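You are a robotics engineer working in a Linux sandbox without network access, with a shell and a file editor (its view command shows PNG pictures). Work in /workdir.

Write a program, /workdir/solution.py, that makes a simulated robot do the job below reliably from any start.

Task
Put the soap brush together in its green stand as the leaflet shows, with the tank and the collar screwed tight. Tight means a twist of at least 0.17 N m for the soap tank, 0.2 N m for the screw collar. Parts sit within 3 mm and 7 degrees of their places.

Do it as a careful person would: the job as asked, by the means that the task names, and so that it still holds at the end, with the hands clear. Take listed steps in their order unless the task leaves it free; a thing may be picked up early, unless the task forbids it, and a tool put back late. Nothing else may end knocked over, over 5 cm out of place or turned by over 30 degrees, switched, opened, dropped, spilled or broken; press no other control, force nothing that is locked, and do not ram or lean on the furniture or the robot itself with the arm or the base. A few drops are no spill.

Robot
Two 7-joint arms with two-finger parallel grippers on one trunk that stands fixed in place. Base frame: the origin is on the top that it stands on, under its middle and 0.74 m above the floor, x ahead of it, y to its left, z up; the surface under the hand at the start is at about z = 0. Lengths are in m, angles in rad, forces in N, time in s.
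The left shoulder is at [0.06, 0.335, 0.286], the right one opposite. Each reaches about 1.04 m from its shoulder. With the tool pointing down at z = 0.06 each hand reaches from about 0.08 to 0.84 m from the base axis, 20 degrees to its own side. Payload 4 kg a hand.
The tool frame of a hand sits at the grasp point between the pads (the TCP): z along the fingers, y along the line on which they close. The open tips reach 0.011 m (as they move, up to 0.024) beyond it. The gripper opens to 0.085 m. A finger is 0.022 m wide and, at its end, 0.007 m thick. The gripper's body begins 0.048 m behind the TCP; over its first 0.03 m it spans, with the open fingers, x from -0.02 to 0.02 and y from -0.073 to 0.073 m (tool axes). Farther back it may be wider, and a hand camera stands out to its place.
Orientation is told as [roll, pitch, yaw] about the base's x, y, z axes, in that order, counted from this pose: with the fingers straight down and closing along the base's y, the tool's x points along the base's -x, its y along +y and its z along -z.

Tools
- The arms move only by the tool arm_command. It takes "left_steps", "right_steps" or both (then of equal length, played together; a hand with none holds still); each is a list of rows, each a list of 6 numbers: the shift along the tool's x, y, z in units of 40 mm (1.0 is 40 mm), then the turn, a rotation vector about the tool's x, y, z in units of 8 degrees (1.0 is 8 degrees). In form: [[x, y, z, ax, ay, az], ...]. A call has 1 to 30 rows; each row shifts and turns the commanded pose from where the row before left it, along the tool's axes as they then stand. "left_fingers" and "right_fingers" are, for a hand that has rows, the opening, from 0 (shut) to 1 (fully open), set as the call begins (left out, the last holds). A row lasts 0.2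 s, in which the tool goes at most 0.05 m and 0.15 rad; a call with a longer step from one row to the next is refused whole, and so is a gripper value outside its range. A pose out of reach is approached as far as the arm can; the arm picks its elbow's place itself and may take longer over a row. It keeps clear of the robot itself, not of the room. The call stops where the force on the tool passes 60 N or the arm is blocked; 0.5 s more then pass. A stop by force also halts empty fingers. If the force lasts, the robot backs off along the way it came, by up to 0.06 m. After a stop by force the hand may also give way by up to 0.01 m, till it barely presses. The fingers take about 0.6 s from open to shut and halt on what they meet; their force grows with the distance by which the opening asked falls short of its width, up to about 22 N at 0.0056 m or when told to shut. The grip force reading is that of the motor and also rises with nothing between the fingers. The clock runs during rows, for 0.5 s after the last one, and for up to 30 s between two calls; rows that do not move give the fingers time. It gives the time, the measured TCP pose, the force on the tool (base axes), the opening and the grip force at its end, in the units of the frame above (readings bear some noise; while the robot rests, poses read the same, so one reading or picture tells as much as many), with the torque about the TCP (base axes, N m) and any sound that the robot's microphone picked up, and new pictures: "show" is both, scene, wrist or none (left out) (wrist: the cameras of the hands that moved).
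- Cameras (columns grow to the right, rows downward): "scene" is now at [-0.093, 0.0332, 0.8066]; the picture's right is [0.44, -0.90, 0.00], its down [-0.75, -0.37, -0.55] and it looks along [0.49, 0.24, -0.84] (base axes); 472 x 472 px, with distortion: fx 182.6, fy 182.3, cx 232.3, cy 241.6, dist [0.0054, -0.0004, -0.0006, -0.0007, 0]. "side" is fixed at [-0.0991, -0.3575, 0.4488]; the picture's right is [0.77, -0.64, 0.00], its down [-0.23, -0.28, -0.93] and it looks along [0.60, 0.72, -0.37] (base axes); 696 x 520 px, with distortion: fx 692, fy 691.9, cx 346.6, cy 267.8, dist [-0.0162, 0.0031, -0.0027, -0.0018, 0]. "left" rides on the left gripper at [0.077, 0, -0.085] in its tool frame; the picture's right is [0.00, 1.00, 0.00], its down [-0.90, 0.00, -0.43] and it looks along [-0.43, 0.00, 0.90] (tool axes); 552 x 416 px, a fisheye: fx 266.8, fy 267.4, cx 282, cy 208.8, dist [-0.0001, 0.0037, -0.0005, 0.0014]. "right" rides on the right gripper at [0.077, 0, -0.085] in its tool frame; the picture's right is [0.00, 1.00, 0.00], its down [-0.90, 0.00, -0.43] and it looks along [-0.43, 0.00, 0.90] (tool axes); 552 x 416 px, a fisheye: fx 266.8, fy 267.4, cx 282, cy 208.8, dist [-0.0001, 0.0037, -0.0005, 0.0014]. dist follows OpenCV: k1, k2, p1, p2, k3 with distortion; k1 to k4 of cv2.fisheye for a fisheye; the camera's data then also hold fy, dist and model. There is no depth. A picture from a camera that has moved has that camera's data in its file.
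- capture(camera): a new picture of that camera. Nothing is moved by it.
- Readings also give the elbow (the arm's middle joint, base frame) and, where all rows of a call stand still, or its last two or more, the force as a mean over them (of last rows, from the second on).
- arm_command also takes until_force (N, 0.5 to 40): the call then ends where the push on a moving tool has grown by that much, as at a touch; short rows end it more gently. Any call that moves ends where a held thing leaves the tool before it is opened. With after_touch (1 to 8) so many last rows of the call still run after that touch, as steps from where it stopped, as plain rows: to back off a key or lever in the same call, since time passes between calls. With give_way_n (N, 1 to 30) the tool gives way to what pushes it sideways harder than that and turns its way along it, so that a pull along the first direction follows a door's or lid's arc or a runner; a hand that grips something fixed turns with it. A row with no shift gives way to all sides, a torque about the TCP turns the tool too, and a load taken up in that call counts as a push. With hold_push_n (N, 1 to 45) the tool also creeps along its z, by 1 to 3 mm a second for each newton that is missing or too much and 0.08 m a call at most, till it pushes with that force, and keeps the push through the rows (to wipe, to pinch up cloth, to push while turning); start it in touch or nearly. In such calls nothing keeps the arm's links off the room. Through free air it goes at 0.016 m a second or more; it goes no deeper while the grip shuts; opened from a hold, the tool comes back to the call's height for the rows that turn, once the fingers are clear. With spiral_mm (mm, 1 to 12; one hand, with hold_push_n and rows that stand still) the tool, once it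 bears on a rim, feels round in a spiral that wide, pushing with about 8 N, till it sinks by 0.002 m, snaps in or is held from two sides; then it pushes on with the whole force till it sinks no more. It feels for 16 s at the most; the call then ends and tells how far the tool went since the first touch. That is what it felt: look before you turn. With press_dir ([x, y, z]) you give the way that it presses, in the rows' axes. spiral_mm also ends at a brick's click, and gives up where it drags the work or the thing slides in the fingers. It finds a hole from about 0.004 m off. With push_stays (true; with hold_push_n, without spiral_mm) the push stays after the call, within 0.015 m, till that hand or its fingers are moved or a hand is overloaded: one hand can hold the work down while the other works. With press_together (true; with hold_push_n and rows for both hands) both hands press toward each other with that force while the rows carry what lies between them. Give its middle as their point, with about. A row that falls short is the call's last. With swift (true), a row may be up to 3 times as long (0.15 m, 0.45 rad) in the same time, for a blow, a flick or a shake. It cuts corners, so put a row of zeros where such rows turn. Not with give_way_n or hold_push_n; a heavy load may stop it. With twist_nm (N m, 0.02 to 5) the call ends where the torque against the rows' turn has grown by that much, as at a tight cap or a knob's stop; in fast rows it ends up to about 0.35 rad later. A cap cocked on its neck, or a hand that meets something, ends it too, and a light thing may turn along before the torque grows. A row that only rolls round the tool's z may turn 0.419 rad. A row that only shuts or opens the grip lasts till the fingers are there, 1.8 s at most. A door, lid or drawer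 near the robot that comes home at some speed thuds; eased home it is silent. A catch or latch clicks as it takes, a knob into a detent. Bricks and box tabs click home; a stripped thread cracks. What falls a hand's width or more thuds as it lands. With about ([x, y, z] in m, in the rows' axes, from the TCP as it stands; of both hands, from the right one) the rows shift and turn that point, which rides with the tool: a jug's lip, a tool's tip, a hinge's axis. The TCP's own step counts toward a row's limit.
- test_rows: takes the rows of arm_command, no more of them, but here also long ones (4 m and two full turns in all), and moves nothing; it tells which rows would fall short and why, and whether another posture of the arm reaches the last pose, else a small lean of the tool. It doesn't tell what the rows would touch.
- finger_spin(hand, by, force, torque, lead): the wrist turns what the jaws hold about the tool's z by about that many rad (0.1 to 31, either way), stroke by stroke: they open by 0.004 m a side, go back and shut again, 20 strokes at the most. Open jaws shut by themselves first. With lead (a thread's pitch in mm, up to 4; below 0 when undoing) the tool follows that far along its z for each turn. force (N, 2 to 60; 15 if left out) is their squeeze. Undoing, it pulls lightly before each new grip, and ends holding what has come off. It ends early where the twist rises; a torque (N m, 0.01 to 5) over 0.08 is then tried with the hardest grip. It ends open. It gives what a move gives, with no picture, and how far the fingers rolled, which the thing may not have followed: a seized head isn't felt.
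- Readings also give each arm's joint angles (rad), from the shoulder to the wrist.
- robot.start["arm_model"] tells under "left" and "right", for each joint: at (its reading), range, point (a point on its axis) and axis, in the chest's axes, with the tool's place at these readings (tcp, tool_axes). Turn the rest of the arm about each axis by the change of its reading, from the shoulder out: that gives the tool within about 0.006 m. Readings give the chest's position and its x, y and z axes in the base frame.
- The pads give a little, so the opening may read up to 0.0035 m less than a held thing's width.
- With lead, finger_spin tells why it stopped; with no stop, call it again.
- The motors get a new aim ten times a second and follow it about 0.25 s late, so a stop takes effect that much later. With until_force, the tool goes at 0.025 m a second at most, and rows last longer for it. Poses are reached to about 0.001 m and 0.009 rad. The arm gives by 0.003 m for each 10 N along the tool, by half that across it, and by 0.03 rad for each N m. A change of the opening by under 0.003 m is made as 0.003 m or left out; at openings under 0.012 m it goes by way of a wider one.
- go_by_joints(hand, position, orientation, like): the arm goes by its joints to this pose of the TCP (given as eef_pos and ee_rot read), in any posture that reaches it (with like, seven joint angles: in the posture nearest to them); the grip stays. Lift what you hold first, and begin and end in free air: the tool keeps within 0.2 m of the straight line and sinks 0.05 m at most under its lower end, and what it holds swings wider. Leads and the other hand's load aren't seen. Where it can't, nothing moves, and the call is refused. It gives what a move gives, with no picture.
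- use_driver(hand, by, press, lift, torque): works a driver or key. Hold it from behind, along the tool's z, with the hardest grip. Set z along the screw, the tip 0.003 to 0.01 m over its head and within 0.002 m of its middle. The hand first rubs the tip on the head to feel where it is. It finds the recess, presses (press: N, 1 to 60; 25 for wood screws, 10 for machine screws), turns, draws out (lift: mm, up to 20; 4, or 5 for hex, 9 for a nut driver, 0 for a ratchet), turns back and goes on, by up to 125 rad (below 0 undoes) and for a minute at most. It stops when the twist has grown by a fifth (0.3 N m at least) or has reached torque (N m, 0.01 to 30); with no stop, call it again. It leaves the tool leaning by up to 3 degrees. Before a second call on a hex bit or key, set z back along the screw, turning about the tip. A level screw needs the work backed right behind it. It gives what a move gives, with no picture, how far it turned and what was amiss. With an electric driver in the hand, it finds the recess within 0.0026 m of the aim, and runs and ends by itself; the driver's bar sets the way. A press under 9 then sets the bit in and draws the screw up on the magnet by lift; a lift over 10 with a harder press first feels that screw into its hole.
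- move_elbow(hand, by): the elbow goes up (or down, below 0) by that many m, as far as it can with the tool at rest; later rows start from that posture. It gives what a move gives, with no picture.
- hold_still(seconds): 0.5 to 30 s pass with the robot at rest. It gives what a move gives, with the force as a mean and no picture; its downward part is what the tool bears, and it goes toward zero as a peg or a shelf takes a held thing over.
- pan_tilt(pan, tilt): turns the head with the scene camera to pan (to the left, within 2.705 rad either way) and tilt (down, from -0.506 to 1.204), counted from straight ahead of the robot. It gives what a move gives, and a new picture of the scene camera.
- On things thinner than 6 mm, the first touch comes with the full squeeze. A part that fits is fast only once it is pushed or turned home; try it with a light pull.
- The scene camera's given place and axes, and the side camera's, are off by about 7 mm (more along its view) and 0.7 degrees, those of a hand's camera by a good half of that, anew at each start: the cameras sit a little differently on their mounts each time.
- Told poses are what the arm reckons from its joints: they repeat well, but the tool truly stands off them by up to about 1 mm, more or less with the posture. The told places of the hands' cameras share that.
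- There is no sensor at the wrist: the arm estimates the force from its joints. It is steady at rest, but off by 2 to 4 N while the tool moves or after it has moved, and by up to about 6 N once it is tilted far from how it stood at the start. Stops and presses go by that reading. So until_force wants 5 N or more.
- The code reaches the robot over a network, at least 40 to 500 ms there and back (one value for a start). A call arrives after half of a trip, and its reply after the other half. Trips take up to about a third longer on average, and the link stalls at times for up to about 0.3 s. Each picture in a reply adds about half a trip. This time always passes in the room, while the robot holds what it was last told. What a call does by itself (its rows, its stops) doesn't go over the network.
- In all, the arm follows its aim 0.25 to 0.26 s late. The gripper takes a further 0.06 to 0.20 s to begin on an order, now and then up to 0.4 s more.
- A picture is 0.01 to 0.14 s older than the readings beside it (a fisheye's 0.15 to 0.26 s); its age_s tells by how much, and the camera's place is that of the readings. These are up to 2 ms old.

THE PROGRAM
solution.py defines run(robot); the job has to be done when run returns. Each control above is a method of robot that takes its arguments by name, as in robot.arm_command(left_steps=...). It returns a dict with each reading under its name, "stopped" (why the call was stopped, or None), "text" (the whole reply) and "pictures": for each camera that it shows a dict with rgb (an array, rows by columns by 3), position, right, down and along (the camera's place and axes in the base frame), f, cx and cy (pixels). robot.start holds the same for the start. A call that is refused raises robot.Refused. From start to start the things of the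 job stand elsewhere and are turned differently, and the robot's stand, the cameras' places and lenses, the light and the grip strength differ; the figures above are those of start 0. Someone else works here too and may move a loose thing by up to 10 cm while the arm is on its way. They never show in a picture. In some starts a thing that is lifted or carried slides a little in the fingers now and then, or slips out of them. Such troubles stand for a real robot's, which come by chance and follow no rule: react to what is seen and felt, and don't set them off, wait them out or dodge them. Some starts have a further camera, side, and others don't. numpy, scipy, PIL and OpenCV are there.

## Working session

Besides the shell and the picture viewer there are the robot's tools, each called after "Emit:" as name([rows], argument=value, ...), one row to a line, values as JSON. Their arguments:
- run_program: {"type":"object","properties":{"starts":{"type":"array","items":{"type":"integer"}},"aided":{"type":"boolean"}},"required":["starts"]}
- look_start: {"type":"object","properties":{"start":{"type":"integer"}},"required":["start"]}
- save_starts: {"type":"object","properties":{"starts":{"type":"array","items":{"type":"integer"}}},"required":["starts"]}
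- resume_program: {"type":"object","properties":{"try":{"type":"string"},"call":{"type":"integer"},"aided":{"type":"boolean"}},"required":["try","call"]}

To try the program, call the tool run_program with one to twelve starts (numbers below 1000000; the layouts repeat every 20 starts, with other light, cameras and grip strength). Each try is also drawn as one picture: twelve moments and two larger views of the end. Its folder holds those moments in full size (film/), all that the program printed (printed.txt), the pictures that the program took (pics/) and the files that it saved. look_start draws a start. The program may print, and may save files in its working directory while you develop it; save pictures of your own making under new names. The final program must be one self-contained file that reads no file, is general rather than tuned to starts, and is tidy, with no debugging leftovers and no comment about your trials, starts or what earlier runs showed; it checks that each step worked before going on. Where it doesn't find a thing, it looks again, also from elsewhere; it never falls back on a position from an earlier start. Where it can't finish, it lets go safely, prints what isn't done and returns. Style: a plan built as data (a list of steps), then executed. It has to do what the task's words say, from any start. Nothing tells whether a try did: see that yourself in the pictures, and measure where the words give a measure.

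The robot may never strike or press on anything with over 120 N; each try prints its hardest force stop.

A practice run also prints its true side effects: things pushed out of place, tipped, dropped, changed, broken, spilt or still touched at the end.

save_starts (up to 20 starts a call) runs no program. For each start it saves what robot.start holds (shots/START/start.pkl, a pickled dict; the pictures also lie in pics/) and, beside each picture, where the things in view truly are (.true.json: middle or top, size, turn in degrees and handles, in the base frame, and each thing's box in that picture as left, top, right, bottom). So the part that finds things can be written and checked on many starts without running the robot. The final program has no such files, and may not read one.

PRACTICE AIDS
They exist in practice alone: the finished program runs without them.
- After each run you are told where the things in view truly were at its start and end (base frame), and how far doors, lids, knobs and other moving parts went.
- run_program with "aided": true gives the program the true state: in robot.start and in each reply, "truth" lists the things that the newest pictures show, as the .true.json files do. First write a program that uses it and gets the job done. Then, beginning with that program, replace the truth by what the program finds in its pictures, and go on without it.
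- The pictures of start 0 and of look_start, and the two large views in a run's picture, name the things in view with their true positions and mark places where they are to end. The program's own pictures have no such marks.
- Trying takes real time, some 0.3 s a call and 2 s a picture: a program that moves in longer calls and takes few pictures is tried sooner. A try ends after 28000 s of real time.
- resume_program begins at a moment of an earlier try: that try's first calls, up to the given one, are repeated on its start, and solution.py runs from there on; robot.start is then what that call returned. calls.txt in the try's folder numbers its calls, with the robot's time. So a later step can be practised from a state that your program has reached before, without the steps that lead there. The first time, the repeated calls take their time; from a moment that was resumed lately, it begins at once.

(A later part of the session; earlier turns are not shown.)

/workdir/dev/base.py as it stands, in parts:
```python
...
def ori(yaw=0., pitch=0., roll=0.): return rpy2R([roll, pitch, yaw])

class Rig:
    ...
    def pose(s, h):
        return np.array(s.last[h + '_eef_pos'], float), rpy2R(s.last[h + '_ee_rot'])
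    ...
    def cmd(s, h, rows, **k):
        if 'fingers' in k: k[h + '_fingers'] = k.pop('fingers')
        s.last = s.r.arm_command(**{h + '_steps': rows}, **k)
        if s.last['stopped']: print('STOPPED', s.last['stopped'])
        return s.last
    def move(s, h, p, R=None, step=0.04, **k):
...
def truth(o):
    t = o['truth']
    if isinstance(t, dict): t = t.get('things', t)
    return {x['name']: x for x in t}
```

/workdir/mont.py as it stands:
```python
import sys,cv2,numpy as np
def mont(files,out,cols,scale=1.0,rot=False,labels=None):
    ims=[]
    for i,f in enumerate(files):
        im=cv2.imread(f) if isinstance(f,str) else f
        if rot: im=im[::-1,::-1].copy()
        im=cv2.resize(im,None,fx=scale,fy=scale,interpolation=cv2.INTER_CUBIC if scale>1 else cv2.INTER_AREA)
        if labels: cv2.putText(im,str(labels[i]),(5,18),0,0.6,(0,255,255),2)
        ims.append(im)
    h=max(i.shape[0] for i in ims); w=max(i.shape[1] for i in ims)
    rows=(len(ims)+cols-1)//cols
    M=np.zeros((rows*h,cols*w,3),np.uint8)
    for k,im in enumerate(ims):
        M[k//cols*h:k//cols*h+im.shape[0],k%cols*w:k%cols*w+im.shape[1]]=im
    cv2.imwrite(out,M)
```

View /workdir/v/a.png

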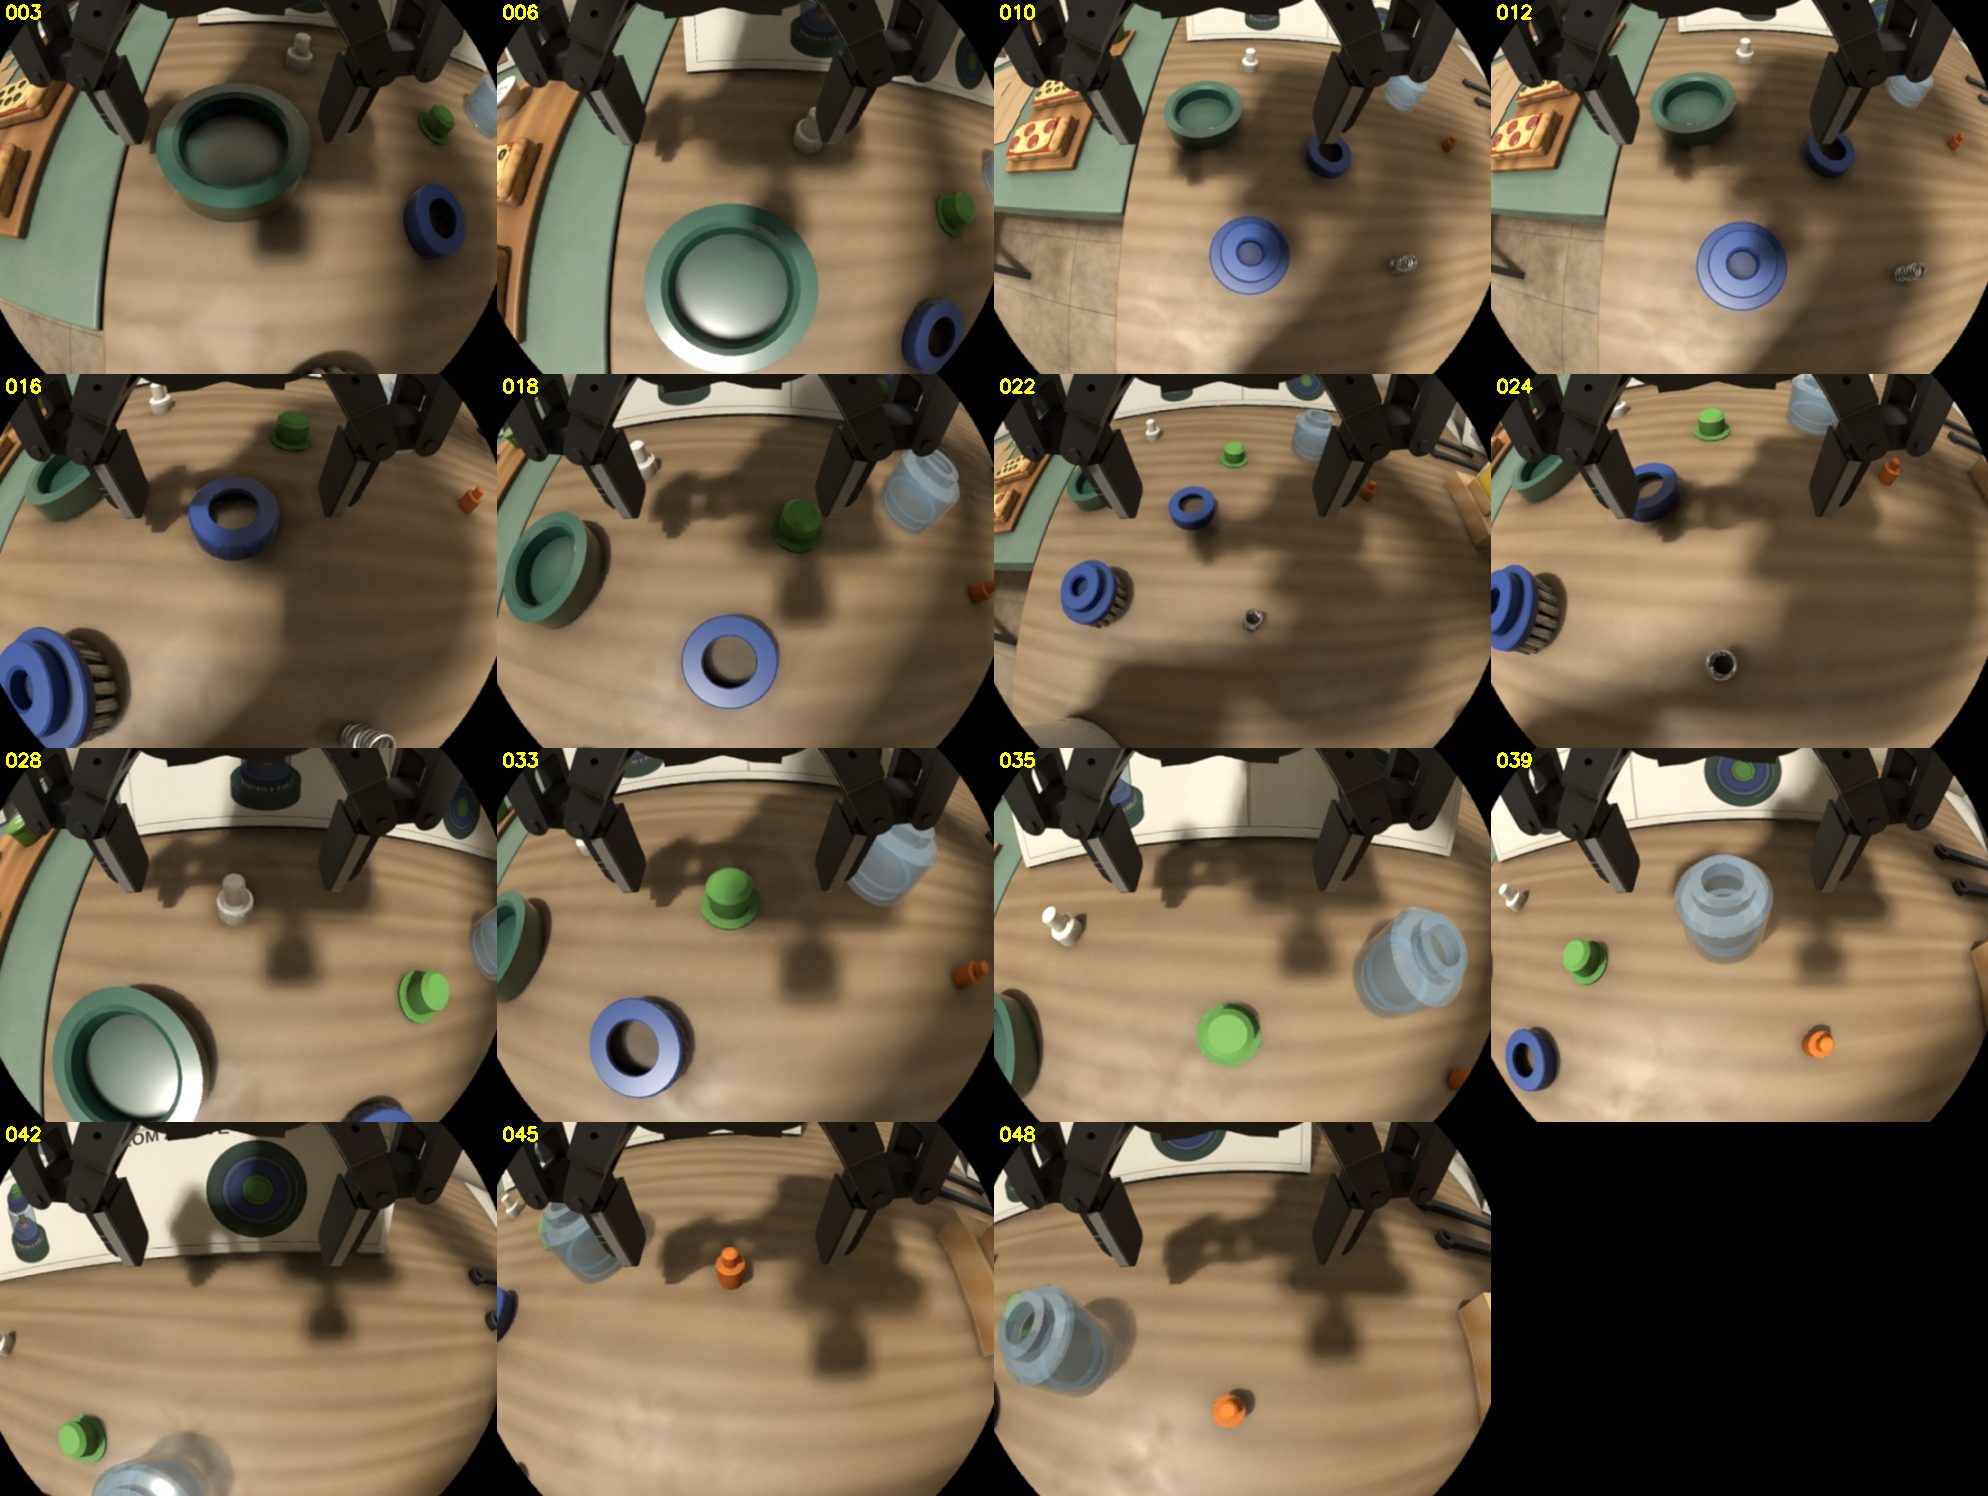

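View /workdir/runs/003_start0/film.png

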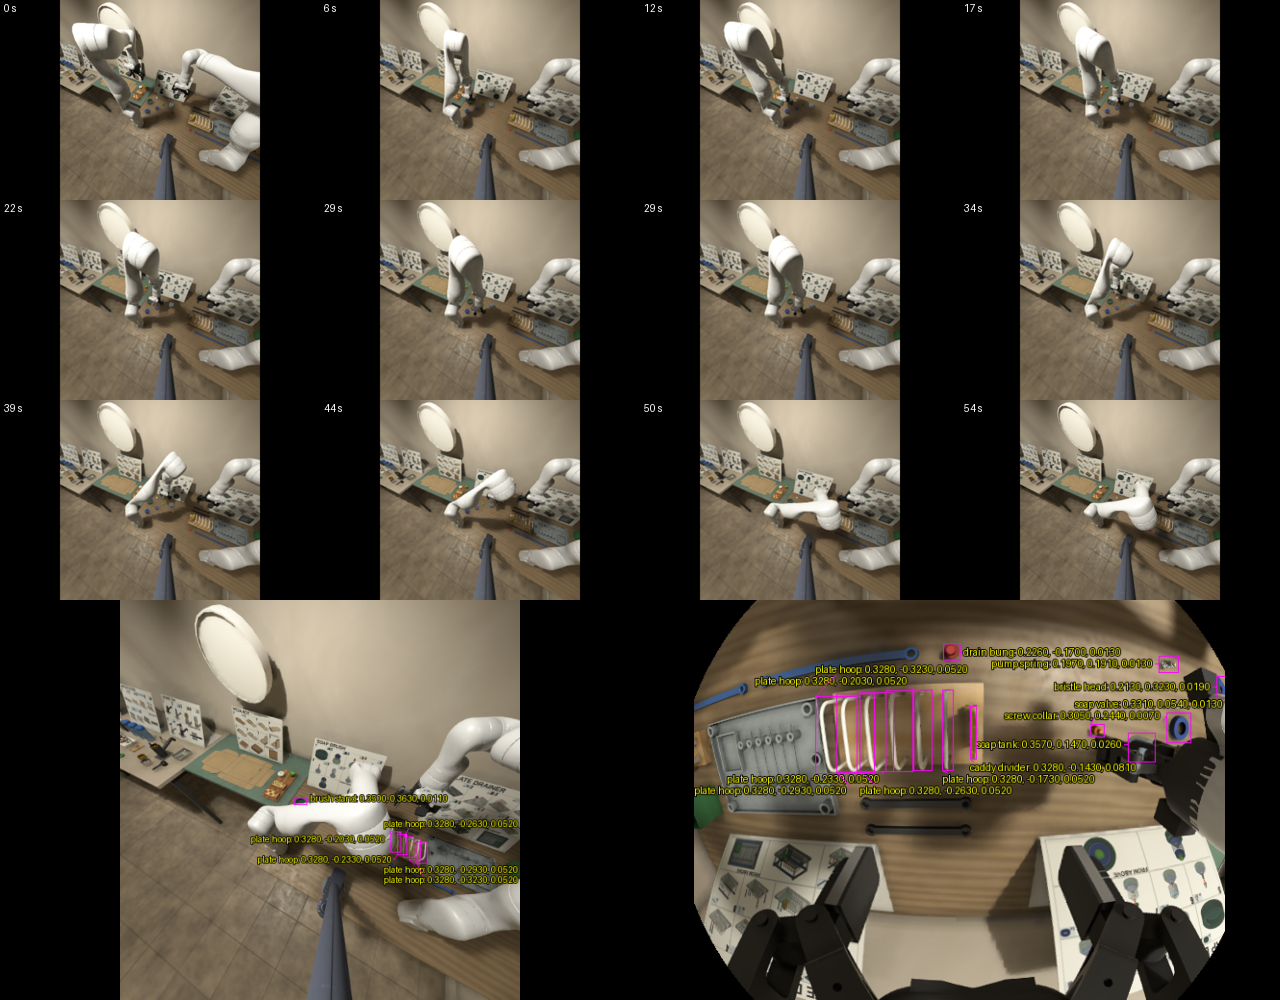

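```bash
cd /workdir; head -c 7000 runs/003_start0/printed.txt; cat runs/003_start0/calls.txt | head -30
```

```text
move right [ 0.35 -0.15  0.3 ] err [ 0.1  0.2 -0.2] [0. 0. 0.] F [0.3, 1.0, -0.4] T [-0.18, 0.12, 0.05] w 0.0851 t 2.6
move left [0.35  0.363 0.11 ] err [-0.6 -0.1 -0.1] [ 0.002  0.002 -0.   ] F [-0.5, 0.0, 1.8] T [0.0, -0.01, -0.03] w 0.0851 t 4.5
move left [0.35  0.363 0.038] err [0.6 0.4 0.2] [ 0.002  0.002 -0.   ] F [-0.8, -2.3, 0.7] T [0.28, -0.13, -0.02] w 0.0851 t 5.6
[{'name': 'brush stand', 'centre': [0.35, 0.363, 0.011], 'size': [0.076, 0.076, 0.022], 'yaw': 145.0, 'tilt': 0, 'foot_top_z': [0.0, 0.022]}, {'name': 'bristle head', 'centre': [0.213, 0.323, 0.019], 'size': [0.054, 0.054, 0.038], 'yaw': 25.0, 'tilt': 0, 'foot_top_z': [0.0, 0.038]}, {'name': 'soap valve', 'centre': [0.331, 0.054, 0.013], 'size': [0.015, 0.015, 0.025], 'yaw': -149.0, 'tilt': 0, 'foot_top_z': [0.0, 0.025]}, {'name': 'pump spring', 'centre': [0.197, 0.191, 0.013], 'size': [0.014, 0.014, 0.026], 'yaw': 69.0, 'tilt': 0, 'foot_top_z': [0.0, 0.026]}, {'name': 'pump piston', 'centre': [0.44, 0.313, 0.014], 'size': [0.019, 0.019, 0.028], 'yaw': -111.0, 'tilt': 0, 'foot_top_z': [0.0, 0.028]}, {'name': 'pump button', 'centre': [0.383, 0.204, 0.01], 'size': [0.033, 0.033, 0.02], 'yaw': 48.0, 'tilt': 0, 'foot_top_z': [0.0, 0.02]}, {'name': 'soap tank', 'centre': [0.409, 0.106, 0.026], 'size': [0.052, 0.052, 0.052], 'yaw': -127.0, 'tilt': 0, 'foot_top_z': [0.0, 0.052]}, {'name': 'screw collar', 'centre': [0.305, 0.244, 0.007], 'size': [0.044, 0.044, 0.014], 'yaw': -36.0, 'tilt': 0, 'foot_top_z': [0.0, 0.014]}, {'name': 'salami slice', 'centre': [0.329, 0.56, 0.021], 'size': [0.1, 0.05, 0.021], 'yaw': -90.0, 'tilt': 0, 'foot_top_z': [0.01, 0.031]}, {'name': 'olive slice', 'centre': [0.411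, 0.56, 0.021], 'size': [0.1, 0.05, 0.021], 'yaw': -90.0, 'tilt': 0, 'foot_top_z': [0.01, 0.031]}, {'name': 'serving board', 'centre': [0.429, 0.56, 0.005], 'size': [0.124, 0.27, 0.01], 'yaw': -90.0, 'tilt': 0, 'foot_top_z': [0.0, 0.01]}, {'name': 'caddy divider', 'centre': [0.328, -0.143, 0.081], 'size': [0.051, 0.004, 0.098], 'yaw': 0.0, 'tilt': 0, 'foot_top_z': [0.032, 0.13]}, {'name': 'plate hoop', 'centre': [0.328, -0.173, 0.052], 'size': [0.005, 0.096, 0.095], 'yaw': -90.0, 'tilt': 0, 'foot_top_z': [0.004, 0.099]}, {'name': 'plate hoop', 'centre': [0.328, -0.203, 0.052], 'size': [0.005, 0.096, 0.095], 'yaw': -90.0, 'tilt': 0, 'foot_top_z': [0.004, 0.099]}, {'name': 'pesto dip', 'centre': [0.534, 0.525, 0.024], 'size': [0.044, 0.044, 0.027], 'yaw': -90.0, 'tilt': 0, 'foot_top_z': [0.01, 0.037]}, {'name': 'plate hoop', 'centre': [0.328, -0.233, 0.052], 'size': [0.005, 0.096, 0.095], 'yaw': -90.0, 'tilt': 0, 'foot_top_z': [0.004, 0.099]}]
move left [0.35  0.363 0.11 ] err [-1.1 -0.2  0.2] [-0.003 -0.007 -0.   ] F [0.0, -2.0, -0.5] T [0.3, -0.03, -0.04] w 0.0851 t 6.8
move left [0.42  0.363 0.05 ] err [ 1.2  0.  -0.9] [0.    0.004 0.   ] F [-1.7, -1.4, 0.8] T [0.04, -0.22, 0.01] w 0.0851 t 8.1
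move left [0.35  0.363 0.11 ] err [-0.9 -0.9  0.2] [-0.002 -0.005 -0.   ] F [1.3, -1.5, -1.8] T [0.22, 0.19, -0.03] w 0.0851 t 9.5
move left [0.213 0.323 0.11 ] err [47.5 13.7  1.9] [-0.003  0.005 -0.002] F [0.7, -1.4, -1.1] T [0.26, 0.17, -0.12] w 0.0851 t 11.5
move left [0.213 0.323 0.054] err [46.7 13.6 56.6] [-0.003  0.007 -0.002] F [0.1, -1.7, -1.2] T [0.3, 0.08, -0.11] w 0.0851 t 12.4
move left [0.213 0.323 0.11 ] err [46.2 13.1  0.8] [-0.007  0.014 -0.002] F [-0.9, -2.0, 0.9] T [0.34, -0.08, -0.16] w 0.0851 t 13.4
move left [0.283 0.323 0.054] err [-14.2   9.2  38.9] [-0.007  0.015 -0.002] F [-0.5, -1.0, 1.3] T [0.13, -0.04, 0.02] w 0.0851 t 14.3
move left [0.213 0.323 0.11 ] err [ 55.2   8.6 -15.8] [ 0.     0.018 -0.002] F [-0.5, -0.6, 1.5] T [0.04, -0.06, 0.01] w 0.0851 t 15.4
move left [0.305 0.244 0.11 ] err [ 0.1 -0.4 -0.2] [-0.002  0.007  0.   ] F [-1.5, -0.2, 0.7] T [0.03, -0.14, 0.04] w 0.0851 t 17.0
move left [0.305 0.244 0.03 ] err [0.1 1.2 0.4] [ 0.004 -0.    -0.002] F [0.0, -0.6, -1.1] T [0.07, -0.07, 0.11] w 0.0851 t 18.2
move left [0.305 0.244 0.11 ] err [-0.1  0.   0.5] [-0.007 -0.005 -0.   ] F [-0.1, -0.2, -1.0] T [0.08, 0.01, -0.05] w 0.0851 t 19.4
move left [0.375 0.244 0.05 ] err [-0.6  0.6 -0.8] [0.002 0.    0.009] F [-1.9, -0.9, 0.2] T [0.05, -0.25, -0.03] w 0.0851 t 20.9
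move left [0.305 0.244 0.11 ] err [0.4 0.1 0.5] [-0.002 -0.003 -0.002] F [-0.8, -1.4, -2.0] T [0.16, -0.08, -0.08] w 0.0851 t 22.3
move left [0.197 0.191 0.11 ] err [37.3 16.7  0.8] [ 0.002 -0.004  0.   ] F [0.3, -1.0, -0.5] T [0.08, 0.11, -0.06] w 0.0851 t 23.7
move left [0.197 0.191 0.042] err [37.7 16.3 68.7] [-0.    -0.002 -0.002] F [-0.5, -2.4, -0.5] T [0.27, 0.0, -0.05] w 0.0851 t 24.6
move left [0.197 0.191 0.11 ] err [36.1 15.7  0.7] [ 0.002 -0.002 -0.002] F [0.2, -2.8, 0.6] T [0.35, 0.12, -0.02] w 0.0851 t 25.6
move left [0.267 0.191 0.05 ] err [ 0.1 -0.4 -0.9] [-0.002  0.004 -0.002] F [-0.7, -1.5, -1.2] T [0.17, -0.04, -0.04] w 0.0851 t 27.1
move left [0.197 0.191 0.11 ] err [ 44.6  -0.9 -37.5] [ 0.002  0.005 -0.002] F [0.7, -0.1, -0.6] T [0.08, 0.13, -0.01] w 0.0851 t 28.8
move left [0.44  0.313 0.11 ] err [ 0.1 -0.3  0.4] [-0.006 -0.002 -0.005] F [-1.3, -0.6, -0.9] T [0.01, -0.26, -0.03] w 0.0851 t 30.9
move left [0.44  0.313 0.044] err [-0.6  0.9  0.2] [0.004 0.    0.005] F [-0.4, -2.9, 0.5] T [0.39, -0.07, 0.01] w 0.0851 t 32.2
move left [0.44  0.313 0.11 ] err [ 0.5 -1.   0.5] [ 0.    -0.004  0.004] F [-0.1, -1.4, -0.5] T [0.14, -0.06, -0.06] w 0.0851 t 33.4
move left [0.44  0.313 0.11 ] err [ 0.   0.1 -0.2] [ 0.001 -0.002 -0.005] F [0.1, -2.3, 0.0] T [0.3, -0.04, -0.09] w 0.0851 t 34.3
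move left [0.383 0.204 0.11 ] err [0.  0.2 0.6] [ 0.     0.004 -0.003] F [-0.1, 0.7, -0.5] T [-0.08, 0.06, -0.03] w 0.0851 t 35.8
move left [0.383 0.204 0.036] err [ 0.3 -0.2 -0.3] [-0.002 -0.     0.005] F [-0.5, -0.4, 0.9] T [0.07, -0.11, -0.01] w 0.0851 t 36.9
move left [0.383 0.204 0.11 ] err [-0.1 -0.1 -0.1] [-0.002 -0.004 -0.005] F [-1.4, -0.2, -1.2] T [0.04, -0.18, -0.06] w 0.0851 t 38.1
move left [0.453 0.204 0.05 ] err [-0.8  0.8 -0.7] [0.002 0.009 0.004] F [-1.5, -1.7, -0.2] T [0.09, -0.21, 0.09] w 0.0851 t 39.4
move left [0.383 0.204 0.11 ] err [0.1 0.1 0.1] [-0.002 -0.005  0.005] F [-0.2, -0.8, -1.5] T [0.1, -0.03, -0.1] w 0.0851 t 40.8
move left [0.409 0.106 0.11 ] err [-0.2 -0.8  0.2] [ 0.005 -0.002 -0.005] F [-1.3, 1.1, -0.4] T [-0.24, -0.14, -0.02] w 0.0851 t 42.1
move left [0.409 0.106 0.068] err [ 0.4  1.  -1.1] [-0.002  0.007 -0.003] F [-0.9, -1.9, -0.2] T [0.15, -0.17, 0.04] w 0.0851 t 43.2
move left [0.409 0.106 0.11 ] err [-1.1 -0.8  0.9] [ 0.    -0.002  0.006] F [-0.6, -1.2, -1.1] T [0.13, -0.07, -0.05] w 0.0851 t 44.4
move left [0.479 0.106 0.068] err [ 0.5  0.7 -0.1] [ 0.     0.002 -0.004] F [-0.1, -2.1, 2.1] T [0.21, 0.02, 0.01] w 0.0851 t 45.9
move left [0.409 0.106 0.11 ] err [-0.6 -0.6 -0.1] [-0.004 -0.003 -0.003] F [0.5, -0.5, -1.3] T [0.14, 0.05, -0.08] w 0.0851 t 47.3
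move left [0.331 0.054 0.11 ] err [ 0.7  0.1 -0.6] [ 0.    -0.002  0.005] F [-0.8, -2.3, -0.6] T [0.35, -0.09, 0.0] w 0.0851 t 48.7
1 2.6 s arm_command
2 4.5 s arm_command
3 5.6 s arm_command
4 6.8 s arm_command
5 8.1 s arm_command
6 9.5 s arm_command
7 11.5 s arm_command
8 12.4 s arm_command
9 13.4 s arm_command
10 14.3 s arm_command
11 15.4 s arm_command
12 17.0 s arm_command
13 18.2 s arm_command
14 19.4 s arm_command
15 20.9 s arm_command
16 22.3 s arm_command
17 23.7 s arm_command
18 24.6 s arm_command
19 25.6 s arm_command
20 27.1 s arm_command
21 28.8 s arm_command
22 30.9 s arm_command
23 32.2 s arm_command
24 33.4 s arm_command
25 34.3 s arm_command
26 35.8 s arm_command
27 36.9 s arm_command
28 38.1 s arm_command
29 39.4 s arm_command
30 40.8 s arm_command
```

```bash
cd /workdir; cat >> dev/base.py <<'E'
def tip(w): return 0.011 + math.sqrt(0.0575**2 - (w/2 - 0.0057)**2) - 0.044
NAMES = ["brush stand","bristle head","soap valve","pump spring","pump piston","soap tank","pump button","screw collar"]
def tr(o, *names):
    T = truth(o)
    for n in names:
        t = T.get(n)
        print('     T', n, t and (t['centre'], t['yaw'], t['tilt'], t['foot_top_z']))
    return T
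def fine(g, h, p, R, n=3, **k):
    g.move(h, p, R, **k)
    for i in range(n):
        q, Rq = g.pose(h)
        if np.linalg.norm(q - p) < 0.0004: break
        g.move(h, p, R)
E
cat > dev/e3.py <<'E'
def run(robot):
    g = Rig(robot); h = 'left'
    T = truth(robot.start)
    g.move('right', [0.3, -0.25, 0.3], ori())
    print(robot.test_rows(left_steps=[[0,0,2,0,0,0],[8,0,0,0,0,0]]))
    def pick(n, w, tipz, op):
        c = T[n]['centre']
        o = g.move(h, [c[0], c[1], 0.12], ori(), show='wrist', fingers=op)
        T.update(truth(o)); c = T[n]['centre']
        o = g.move(h, [c[0], c[1], 0.085], ori(), show='wrist')
        T.update(truth(o)); c = T[n]['centre']
        fine(g, h, np.array([c[0], c[1], tipz + tip(w)]), ori(), step=0.02)
        o = g.cmd(h, [[0]*6]*2, fingers=0., show='wrist')
        print('GRIP', n, o[h+'_width'], o[h+'_finger_force']); tr(o, n)
        o = g.move(h, [c[0], c[1], 0.13], ori(), show='wrist'); tr(o, n)
    def place(n, z0, depth, op):
        c = T['brush stand']['centre']
        o = g.move(h, [c[0], c[1], 0.14], ori(), show='wrist'); T.update(tr(o, n, 'brush stand')); c = T['brush stand']['centre']
        fine(g, h, np.array([c[0], c[1], z0]), ori(), step=0.02)
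        o = robot.capture(camera=h); tr(o, n)
        o = g.move(h, [c[0], c[1], z0 - depth], ori(), step=0.002, until_force=6, show='wrist'); tr(o, n, 'brush stand')
        print(o['text'])
        o = g.cmd(h, [[0]*6]*2, fingers=op, show='wrist'); tr(o, n)
        o = g.move(h, [c[0], c[1], 0.14], ori(), show='wrist'); T.update(tr(o, n, 'brush stand', 'bristle head'))
    pick('bristle head', 0.054, 0.021, 1.0)
    place('bristle head', 0.021 + tip(0.054) + 0.026, 0.026, 1.0)
    pick('soap valve', 0.015, 0.011, 0.5)
    place('soap valve', 0.011 + tip(0.015) + 0.048, 0.016, 0.5)
E
cat dev/base.py dev/e3.py > solution.py
```

```text
(no output)
```

Emit:
run_program(starts=[3], aided=true)

```text
start 3: the program ran to its end; ended at 44 s after 34 calls; force stops 0; side effects: none; picture: runs/004_start3/film.png
truly, at the start (base frame, m): brush stand middle [0.364, 0.137, 0.011], turned 129.0 degrees; bristle head middle [0.482, 0.302, 0.019], turned 69.0 degrees; soap valve middle [0.367, 0.303, 0.013], turned -83.0 degrees; pump spring middle [0.269, 0.08, 0.013], turned -114.0 degrees; pump piston middle [0.243, 0.19, 0.014], turned -60.0 degrees; pump button middle [0.443, -0.129, 0.01], turned -62.0 degrees; soap tank middle [0.271, 0.006, 0.026], turned 73.0 degrees; screw collar middle [0.491, 0.196, 0.007], turned 78.0 degrees; caddy divider middle [0.328, -0.193, 0.081], turned 0.0 degrees; olive slice middle [0.411, 0.51, 0.021], turned -90.0 degrees; salami slice middle [0.329, 0.51, 0.021], turned -90.0 degrees; serving board middle [0.429, 0.51, 0.005], turned -90.0 degrees; leaflet middle [0.637, 0.11, 0.133], turned -90.0 degrees; plate hoop middle [0.328, -0.223, 0.052], turned -90.0 degrees; garlic dip middle [0.494, 0.545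, 0.024], turned -90.0 degrees; pesto dip middle [0.534, 0.475, 0.024], turned -90.0 degrees
truly, at the end (base frame, m): brush stand middle [0.364, 0.137, 0.011], turned 129.0 degrees; bristle head middle [0.364, 0.137, 0.025], turned 78.0 degrees; soap valve middle [0.364, 0.137, 0.047], turned -82.0 degrees; pump spring middle [0.269, 0.08, 0.013], turned -114.0 degrees; pump piston middle [0.243, 0.19, 0.014], turned -60.0 degrees; pump button middle [0.443, -0.129, 0.01], turned -62.0 degrees; soap tank middle [0.271, 0.006, 0.026], turned 73.0 degrees; screw collar middle [0.491, 0.196, 0.007], turned 78.0 degrees; caddy divider middle [0.328, -0.193, 0.081], turned 0.0 degrees; plate hoop middle [0.328, -0.253, 0.052], turned -90.0 degrees; plate hoop middle [0.328, -0.223, 0.052], turned -90.0 degrees; plate hoop middle [0.328, -0.283, 0.052], turned -90.0 degrees; plate hoop middle [0.328, -0.313, 0.052], turned -90.0 degrees; plate hoop middle [0.328, -0.343, 0.052], turned -90.0 degrees; plate hoop middle [0.328, -0.373, 0.052], turned -90.0 degrees; leaflet middle [0.637, 0.11, 0.133], turned -90.0 degrees
 err [-0.9  0.3  0. ] [-0.005  0.002  0.005] F [1.9, -0.6, -0.1] T [0.19, 0.25, -0.12] w 0.0139 t 33.1
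     T soap valve ([0.366, 0.303, 0.108], -82.0, 2, [0.095, 0.12])
move left [0.364 0.137 0.14 ] err [-0.1 -1.1 -1.4] [0.005 0.    0.   ] F [0.4, 1.7, 1.2] T [-0.29, 0.09, 0.07] w 0.0139 t 35.0
     T soap valve ([0.363, 0.136, 0.116], -83.0, 3, [0.103, 0.129])
     T brush stand ([0.364, 0.137, 0.011], 129.0, 0, [0.0, 0.022])
move left [0.364  0.137  0.0835] err [0.2 0.4 0.3] [-0.002  0.002  0.   ] F [0.3, -1.6, 2.2] T [0.24, 0.18, 0.06] w 0.0139 t 36.4
move left [0.364  0.137  0.0835] err [ 0.3 -0.4  0.3] [-0.    -0.009 -0.002] F [0.7, -2.6, 2.0] T [0.43, 0.28, 0.02] w 0.0139 t 37.2
move left [0.364  0.137  0.0835] err [0.1 0.5 0.2] [-0.002  0.002  0.   ] F [0.8, -1.7, 0.8] T [0.26, 0.16, -0.03] w 0.0139 t 38.1
move left [0.364  0.137  0.0835] err [-0.4  0.6 -0.7] [-0.002  0.002 -0.002] F [0.3, -1.1, 1.3] T [0.21, 0.11, -0.02] w 0.0139 t 38.9
     T soap valve ([0.363, 0.138, 0.061], -83.0, 2, [0.048, 0.073])
move left [0.364  0.137  0.0675] err [ 0.2 -0.9  1.7] [ 0.005  0.004 -0.002] F [-0.8, 0.8, 4.0] T [-0.06, 0.13, 0.22] w 0.0139 t 41.4
     T soap valve ([0.364, 0.137, 0.047], -83.0, 3, [0.034, 0.06])
     T brush stand ([0.364, 0.137, 0.011], 129.0, 0, [0.0, 0.022])
time_s: 41.4
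left_eef_pos: [0.3642, 0.1361, 0.0692]
left_ee_rot: [0.005, 0.004, -0.002]
left_wrist_force: [-0.8, 0.8, 4.0]
left_torque: [-0.06, 0.13, 0.22]
left_width: 0.0139
left_finger_force: 42.3
left_joint angles: [1.323, 0.784, 1.145, 2.138, -0.963, 0.895, -2.728]
left_elbow: [0.1431, 0.0401, 0.5801]
right_eef_pos: [0.3003, -0.2499, 0.3002]
right_ee_rot: [0.0, 0.0, 0.0]
right_wrist_force: [1.1, -0.2, -0.5]
right_torque: [0.1, 0.29, -0.05]
right_width: 0.0851
right_finger_force: 0.1
right_joint angles: [0.461, -0.115, 0.127, 1.99, 0.016, 1.265, 2.803]
right_elbow: [0.0201, -0.356, 0.7039]
left joints allow a turn about the tool's z of: [6.283, -0.524]
chest position: [0.0001, -0.0001, 0.2858]
chest axes: [[1.0, 0.0, 0.0], [0.0, 1.0, 0.0], [0.0, 0.0, 1.0]]
head pan, tilt: [0.162, 0.92]
     T soap valve ([0.364, 0.137, 0.047], -82.0, 0, [0.034, 0.059])
move left [0.364 0.137 0.14 ] err [ 0.   0.  -0.2] [-0.003 -0.003  0.002] F [-0.1, 0.3, 0.7] T [-0.04, 0.06, -0.23] w 0.0429 t 43.8
     T soap valve ([0.364, 0.137, 0.047], -82.0, 0, [0.034, 0.059])
     T brush stand ([0.364, 0.137, 0.011], 129.0, 0, [0.0, 0.022])
     T bristle head ([0.364, 0.137, 0.025], 78.0, 0, [0.006, 0.044])
```

```bash
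cd /workdir; cat runs/004_start3/printed.txt | grep -v "^right_\|^chest\|^head\|^left_"; cat runs/004_start3/calls.txt | tail -3; python3 -c "
from mont import *
import glob
fs=sorted(glob.glob('runs/004_start3/pics/*left.png'))[1:]
mont([cv2.imread(f)[150:400,150:410] for f in fs],'v/a.png',6,1.25,rot=True,labels=[f[-12:-9] for f in fs])
"
```

```text
move right [ 0.3  -0.25  0.3 ] err [ 0.1 -0.5  0.2] [0.002 0.    0.   ] F [1.0, -0.1, -0.4] T [0.08, 0.29, -0.05] w 0.0851 t 2.4
{'stopped': None, 'text': 'every row is in reach', 'every row is in reach': '', 'truth': [{'name': 'brush stand', 'centre': [0.364, 0.137, 0.011], 'size': [0.076, 0.076, 0.022], 'yaw': 129.0, 'tilt': 0, 'foot_top_z': [0.0, 0.022]}, {'name': 'bristle head', 'centre': [0.482, 0.302, 0.019], 'size': [0.054, 0.054, 0.038], 'yaw': 69.0, 'tilt': 0, 'foot_top_z': [0.0, 0.038]}, {'name': 'soap valve', 'centre': [0.367, 0.303, 0.013], 'size': [0.015, 0.015, 0.025], 'yaw': -83.0, 'tilt': 0, 'foot_top_z': [0.0, 0.025]}, {'name': 'pump spring', 'centre': [0.269, 0.08, 0.013], 'size': [0.014, 0.014, 0.026], 'yaw': -114.0, 'tilt': 0, 'foot_top_z': [0.0, 0.026]}, {'name': 'pump piston', 'centre': [0.243, 0.19, 0.014], 'size': [0.019, 0.019, 0.028], 'yaw': -60.0, 'tilt': 0, 'foot_top_z': [0.0, 0.028]}, {'name': 'pump button', 'centre': [0.443, -0.129, 0.01], 'size': [0.033, 0.033, 0.02], 'yaw': -62.0, 'tilt': 0, 'foot_top_z': [0.0, 0.02]}, {'name': 'soap tank', 'centre': [0.271, 0.006, 0.026], 'size': [0.052, 0.052, 0.052], 'yaw': 73.0, 'tilt': 0, 'foot_top_z': [0.0, 0.052]}, {'name': 'screw collar', 'centre': [0.491, 0.196, 0.007], 'size': [0.044, 0.044, 0.014], 'yaw': 78.0, 'tilt': 0, 'foot_top_z': [0.0, 0.014]}, {'name': 'caddy divider', 'centre': [0.328, -0.193, 0.081], 'size': [0.051, 0.004, 0.098], 'yaw':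 0.0, 'tilt': 0, 'foot_top_z': [0.032, 0.13]}, {'name': 'plate hoop', 'centre': [0.328, -0.253, 0.052], 'size': [0.005, 0.096, 0.095], 'yaw': -90.0, 'tilt': 0, 'foot_top_z': [0.004, 0.099]}, {'name': 'plate hoop', 'centre': [0.328, -0.223, 0.052], 'size': [0.005, 0.096, 0.095], 'yaw': -90.0, 'tilt': 0, 'foot_top_z': [0.004, 0.099]}, {'name': 'plate hoop', 'centre': [0.328, -0.283, 0.052], 'size': [0.005, 0.096, 0.095], 'yaw': -90.0, 'tilt': 0, 'foot_top_z': [0.004, 0.099]}, {'name': 'plate hoop', 'centre': [0.328, -0.313, 0.052], 'size': [0.005, 0.096, 0.095], 'yaw': -90.0, 'tilt': 0, 'foot_top_z': [0.004, 0.099]}, {'name': 'plate hoop', 'centre': [0.328, -0.343, 0.052], 'size': [0.005, 0.096, 0.095], 'yaw': -90.0, 'tilt': 0, 'foot_top_z': [0.004, 0.099]}, {'name': 'plate hoop', 'centre': [0.328, -0.373, 0.052], 'size': [0.005, 0.096, 0.095], 'yaw': -90.0, 'tilt': 0, 'foot_top_z': [0.004, 0.099]}, {'name': 'hoop holder', 'centre': [0.328, -0.283, 0.026], 'size': [0.212, 0.112, 0.052], 'yaw': -90.0, 'tilt': 0, 'foot_top_z': [0.0, 0.052]}], 'pictures': {}}
move left [0.482 0.302 0.12 ] err [-0.2 -1.1  0.3] [0.    0.002 0.   ] F [-0.4, 0.1, 2.3] T [0.08, 0.05, 0.03] w 0.0851 t 4.7
move left [0.482 0.302 0.085] err [0.5 0.6 0.1] [0.    0.002 0.   ] F [-3.0, 0.3, -0.3] T [-0.14, -0.29, 0.08] w 0.0851 t 5.6
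move left [0.482  0.302  0.0414] err [ 0.5 -0.2 -0.3] [ 0.002 -0.005  0.   ] F [-1.5, 0.7, 1.2] T [-0.29, -0.01, 0.05] w 0.0851 t 6.9
move left [0.482  0.302  0.0414] err [ 0.3  0.  -0.1] [-0.002  0.002  0.   ] F [-1.3, 0.9, 0.6] T [-0.33, 0.01, 0.03] w 0.0851 t 7.8
GRIP bristle head 0.0541 42.9
     T bristle head ([0.482, 0.302, 0.019], 69.0, 0, [0.0, 0.038])
move left [0.482 0.302 0.13 ] err [-0.9  0.5  0.4] [0.    0.002 0.   ] F [0.6, -0.3, 0.8] T [0.1, 0.42, 0.02] w 0.0535 t 11.4
     T bristle head ([0.481, 0.303, 0.108], 75.0, 0, [0.089, 0.127])
move left [0.364 0.137 0.14 ] err [ 0.5 -0.4 -1.3] [0.002 0.    0.   ] F [-1.5, -2.3, 0.2] T [0.39, 0.0, -0.05] w 0.0531 t 13.4
     T bristle head ([0.364, 0.137, 0.116], 77.0, 0, [0.097, 0.135])
     T brush stand ([0.364, 0.137, 0.011], 129.0, 0, [0.0, 0.022])
move left [0.364  0.137  0.0674] err [ 0.1 -0.1  0.4] [ 0.    -0.007  0.   ] F [-0.3, -0.3, 2.3] T [-0.04, 0.0, 0.14] w 0.0531 t 14.9
move left [0.364  0.137  0.0674] err [ 0.2 -0.2  0.4] [-0.001  0.002 -0.002] F [0.6, -0.3, 1.6] T [-0.01, 0.16, 0.24] w 0.0531 t 15.8
move left [0.364  0.137  0.0674] err [ 0.4  0.2 -0.8] [-0.001  0.002 -0.002] F [0.4, -0.2, 1.9] T [-0.01, 0.06, 0.26] w 0.0531 t 16.6
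move left [0.364  0.137  0.0674] err [-0.7  0.1  0.6] [-0.001  0.002 -0.002] F [0.4, -1.0, 1.7] T [0.16, 0.16, 0.21] w 0.0531 t 17.5
     T bristle head ([0.363, 0.137, 0.045], 77.0, 0, [0.026, 0.064])
STOPPED stopped in row 13 (left hand): the force on the tool changed by as much as was asked; the commanded pose now lies on the row's line, as far along as the tool got
move left [0.364  0.137  0.0414] err [0.6 0.2 6.4] [ 0.    -0.002  0.005] F [-0.4, -1.3, 2.8] T [0.3, 0.12, 0.21] w 0.0531 t 20.9
     T bristle head ([0.364, 0.137, 0.025], 78.0, 0, [0.006, 0.044])
     T brush stand ([0.364, 0.137, 0.011], 129.0, 0, [0.0, 0.022])
time_s: 20.9
left joints allow a turn about the tool's z of: [6.283, -0.524]
stopped in row 13 (left hand): the force on the tool changed by as much as was asked; the commanded pose now lies on the row's line, as far along as the tool got
     T bristle head ([0.364, 0.137, 0.025], 78.0, 0, [0.006, 0.044])
move left [0.364 0.137 0.14 ] err [-0.4 -0.1 -0.1] [-0.002 -0.003  0.007] F [-0.3, -1.6, 0.3] T [0.3, 0.1, -0.15] w 0.0851 t 23.7
     T bristle head ([0.364, 0.137, 0.025], 78.0, 0, [0.006, 0.044])
     T brush stand ([0.364, 0.137, 0.011], 129.0, 0, [0.0, 0.022])
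     T bristle head ([0.364, 0.137, 0.025], 78.0, 0, [0.006, 0.044])
move left [0.367 0.303 0.12 ] err [1.  0.4 0.5] [-0.002  0.    -0.002] F [0.1, -2.2, 1.5] T [0.32, 0.0, -0.14] w 0.0432 t 25.4
move left [0.367 0.303 0.085] err [ 0.4 -0.2 -0.6] [ 0.004  0.002 -0.003] F [0.1, -1.9, 2.7] T [0.32, 0.19, 0.06] w 0.0432 t 26.3
move left [0.367  0.303  0.0355] err [-0.5 -0.3  0.2] [ 0.004  0.002 -0.003] F [0.8, -1.4, 0.6] T [0.38, 0.24, 0.05] w 0.0432 t 27.6
move left [0.367  0.303  0.0355] err [ 0.7 -0.1  0.5] [-0.005 -0.002 -0.001] F [1.0, -0.1, 0.4] T [0.06, 0.22, -0.03] w 0.0432 t 28.6
move left [0.367  0.303  0.0355] err [-0.5 -0.6 -0.6] [0.001 0.    0.005] F [1.4, -1.9, 0.3] T [0.33, 0.23, 0.0] w 0.0432 t 29.5
move left [0.367  0.303  0.0355] err [0.5 1.  0.5] [ 0.     0.    -0.005] F [0.3, -1.3, 0.7] T [0.17, 0.1, -0.06] w 0.0432 t 30.3
GRIP soap valve 0.0139 43.0
     T soap valve ([0.367, 0.304, 0.014], -83.0, 2, [0.001, 0.026])
move left [0.367 0.303 0.13 ] err [-0.9  0.3  0. ] [-0.005  0.002  0.005] F [1.9, -0.6, -0.1] T [0.19, 0.25, -0.12] w 0.0139 t 33.1
     T soap valve ([0.366, 0.303, 0.108], -82.0, 2, [0.095, 0.12])
move left [0.364 0.137 0.14 ] err [-0.1 -1.1 -1.4] [0.005 0.    0.   ] F [0.4, 1.7, 1.2] T [-0.29, 0.09, 0.07] w 0.0139 t 35.0
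     T soap valve ([0.363, 0.136, 0.116], -83.0, 3, [0.103, 0.129])
     T brush stand ([0.364, 0.137, 0.011], 129.0, 0, [0.0, 0.022])
move left [0.364  0.137  0.0835] err [0.2 0.4 0.3] [-0.002  0.002  0.   ] F [0.3, -1.6, 2.2] T [0.24, 0.18, 0.06] w 0.0139 t 36.4
move left [0.364  0.137  0.0835] err [ 0.3 -0.4  0.3] [-0.    -0.009 -0.002] F [0.7, -2.6, 2.0] T [0.43, 0.28, 0.02] w 0.0139 t 37.2
move left [0.364  0.137  0.0835] err [0.1 0.5 0.2] [-0.002  0.002  0.   ] F [0.8, -1.7, 0.8] T [0.26, 0.16, -0.03] w 0.0139 t 38.1
move left [0.364  0.137  0.0835] err [-0.4  0.6 -0.7] [-0.002  0.002 -0.002] F [0.3, -1.1, 1.3] T [0.21, 0.11, -0.02] w 0.0139 t 38.9
     T soap valve ([0.363, 0.138, 0.061], -83.0, 2, [0.048, 0.073])
move left [0.364  0.137  0.0675] err [ 0.2 -0.9  1.7] [ 0.005  0.004 -0.002] F [-0.8, 0.8, 4.0] T [-0.06, 0.13, 0.22] w 0.0139 t 41.4
     T soap valve ([0.364, 0.137, 0.047], -83.0, 3, [0.034, 0.06])
     T brush stand ([0.364, 0.137, 0.011], 129.0, 0, [0.0, 0.022])
time_s: 41.4
left joints allow a turn about the tool's z of: [6.283, -0.524]
     T soap valve ([0.364, 0.137, 0.047], -82.0, 0, [0.034, 0.059])
move left [0.364 0.137 0.14 ] err [ 0.   0.  -0.2] [-0.003 -0.003  0.002] F [-0.1, 0.3, 0.7] T [-0.04, 0.06, -0.23] w 0.0429 t 43.8
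     T soap valve ([0.364, 0.137, 0.047], -82.0, 0, [0.034, 0.059])
     T brush stand ([0.364, 0.137, 0.011], 129.0, 0, [0.0, 0.022])
     T bristle head ([0.364, 0.137, 0.025], 78.0, 0, [0.006, 0.044])
32 41.4 s arm_command
33 42.7 s arm_command
34 43.8 s arm_command
```

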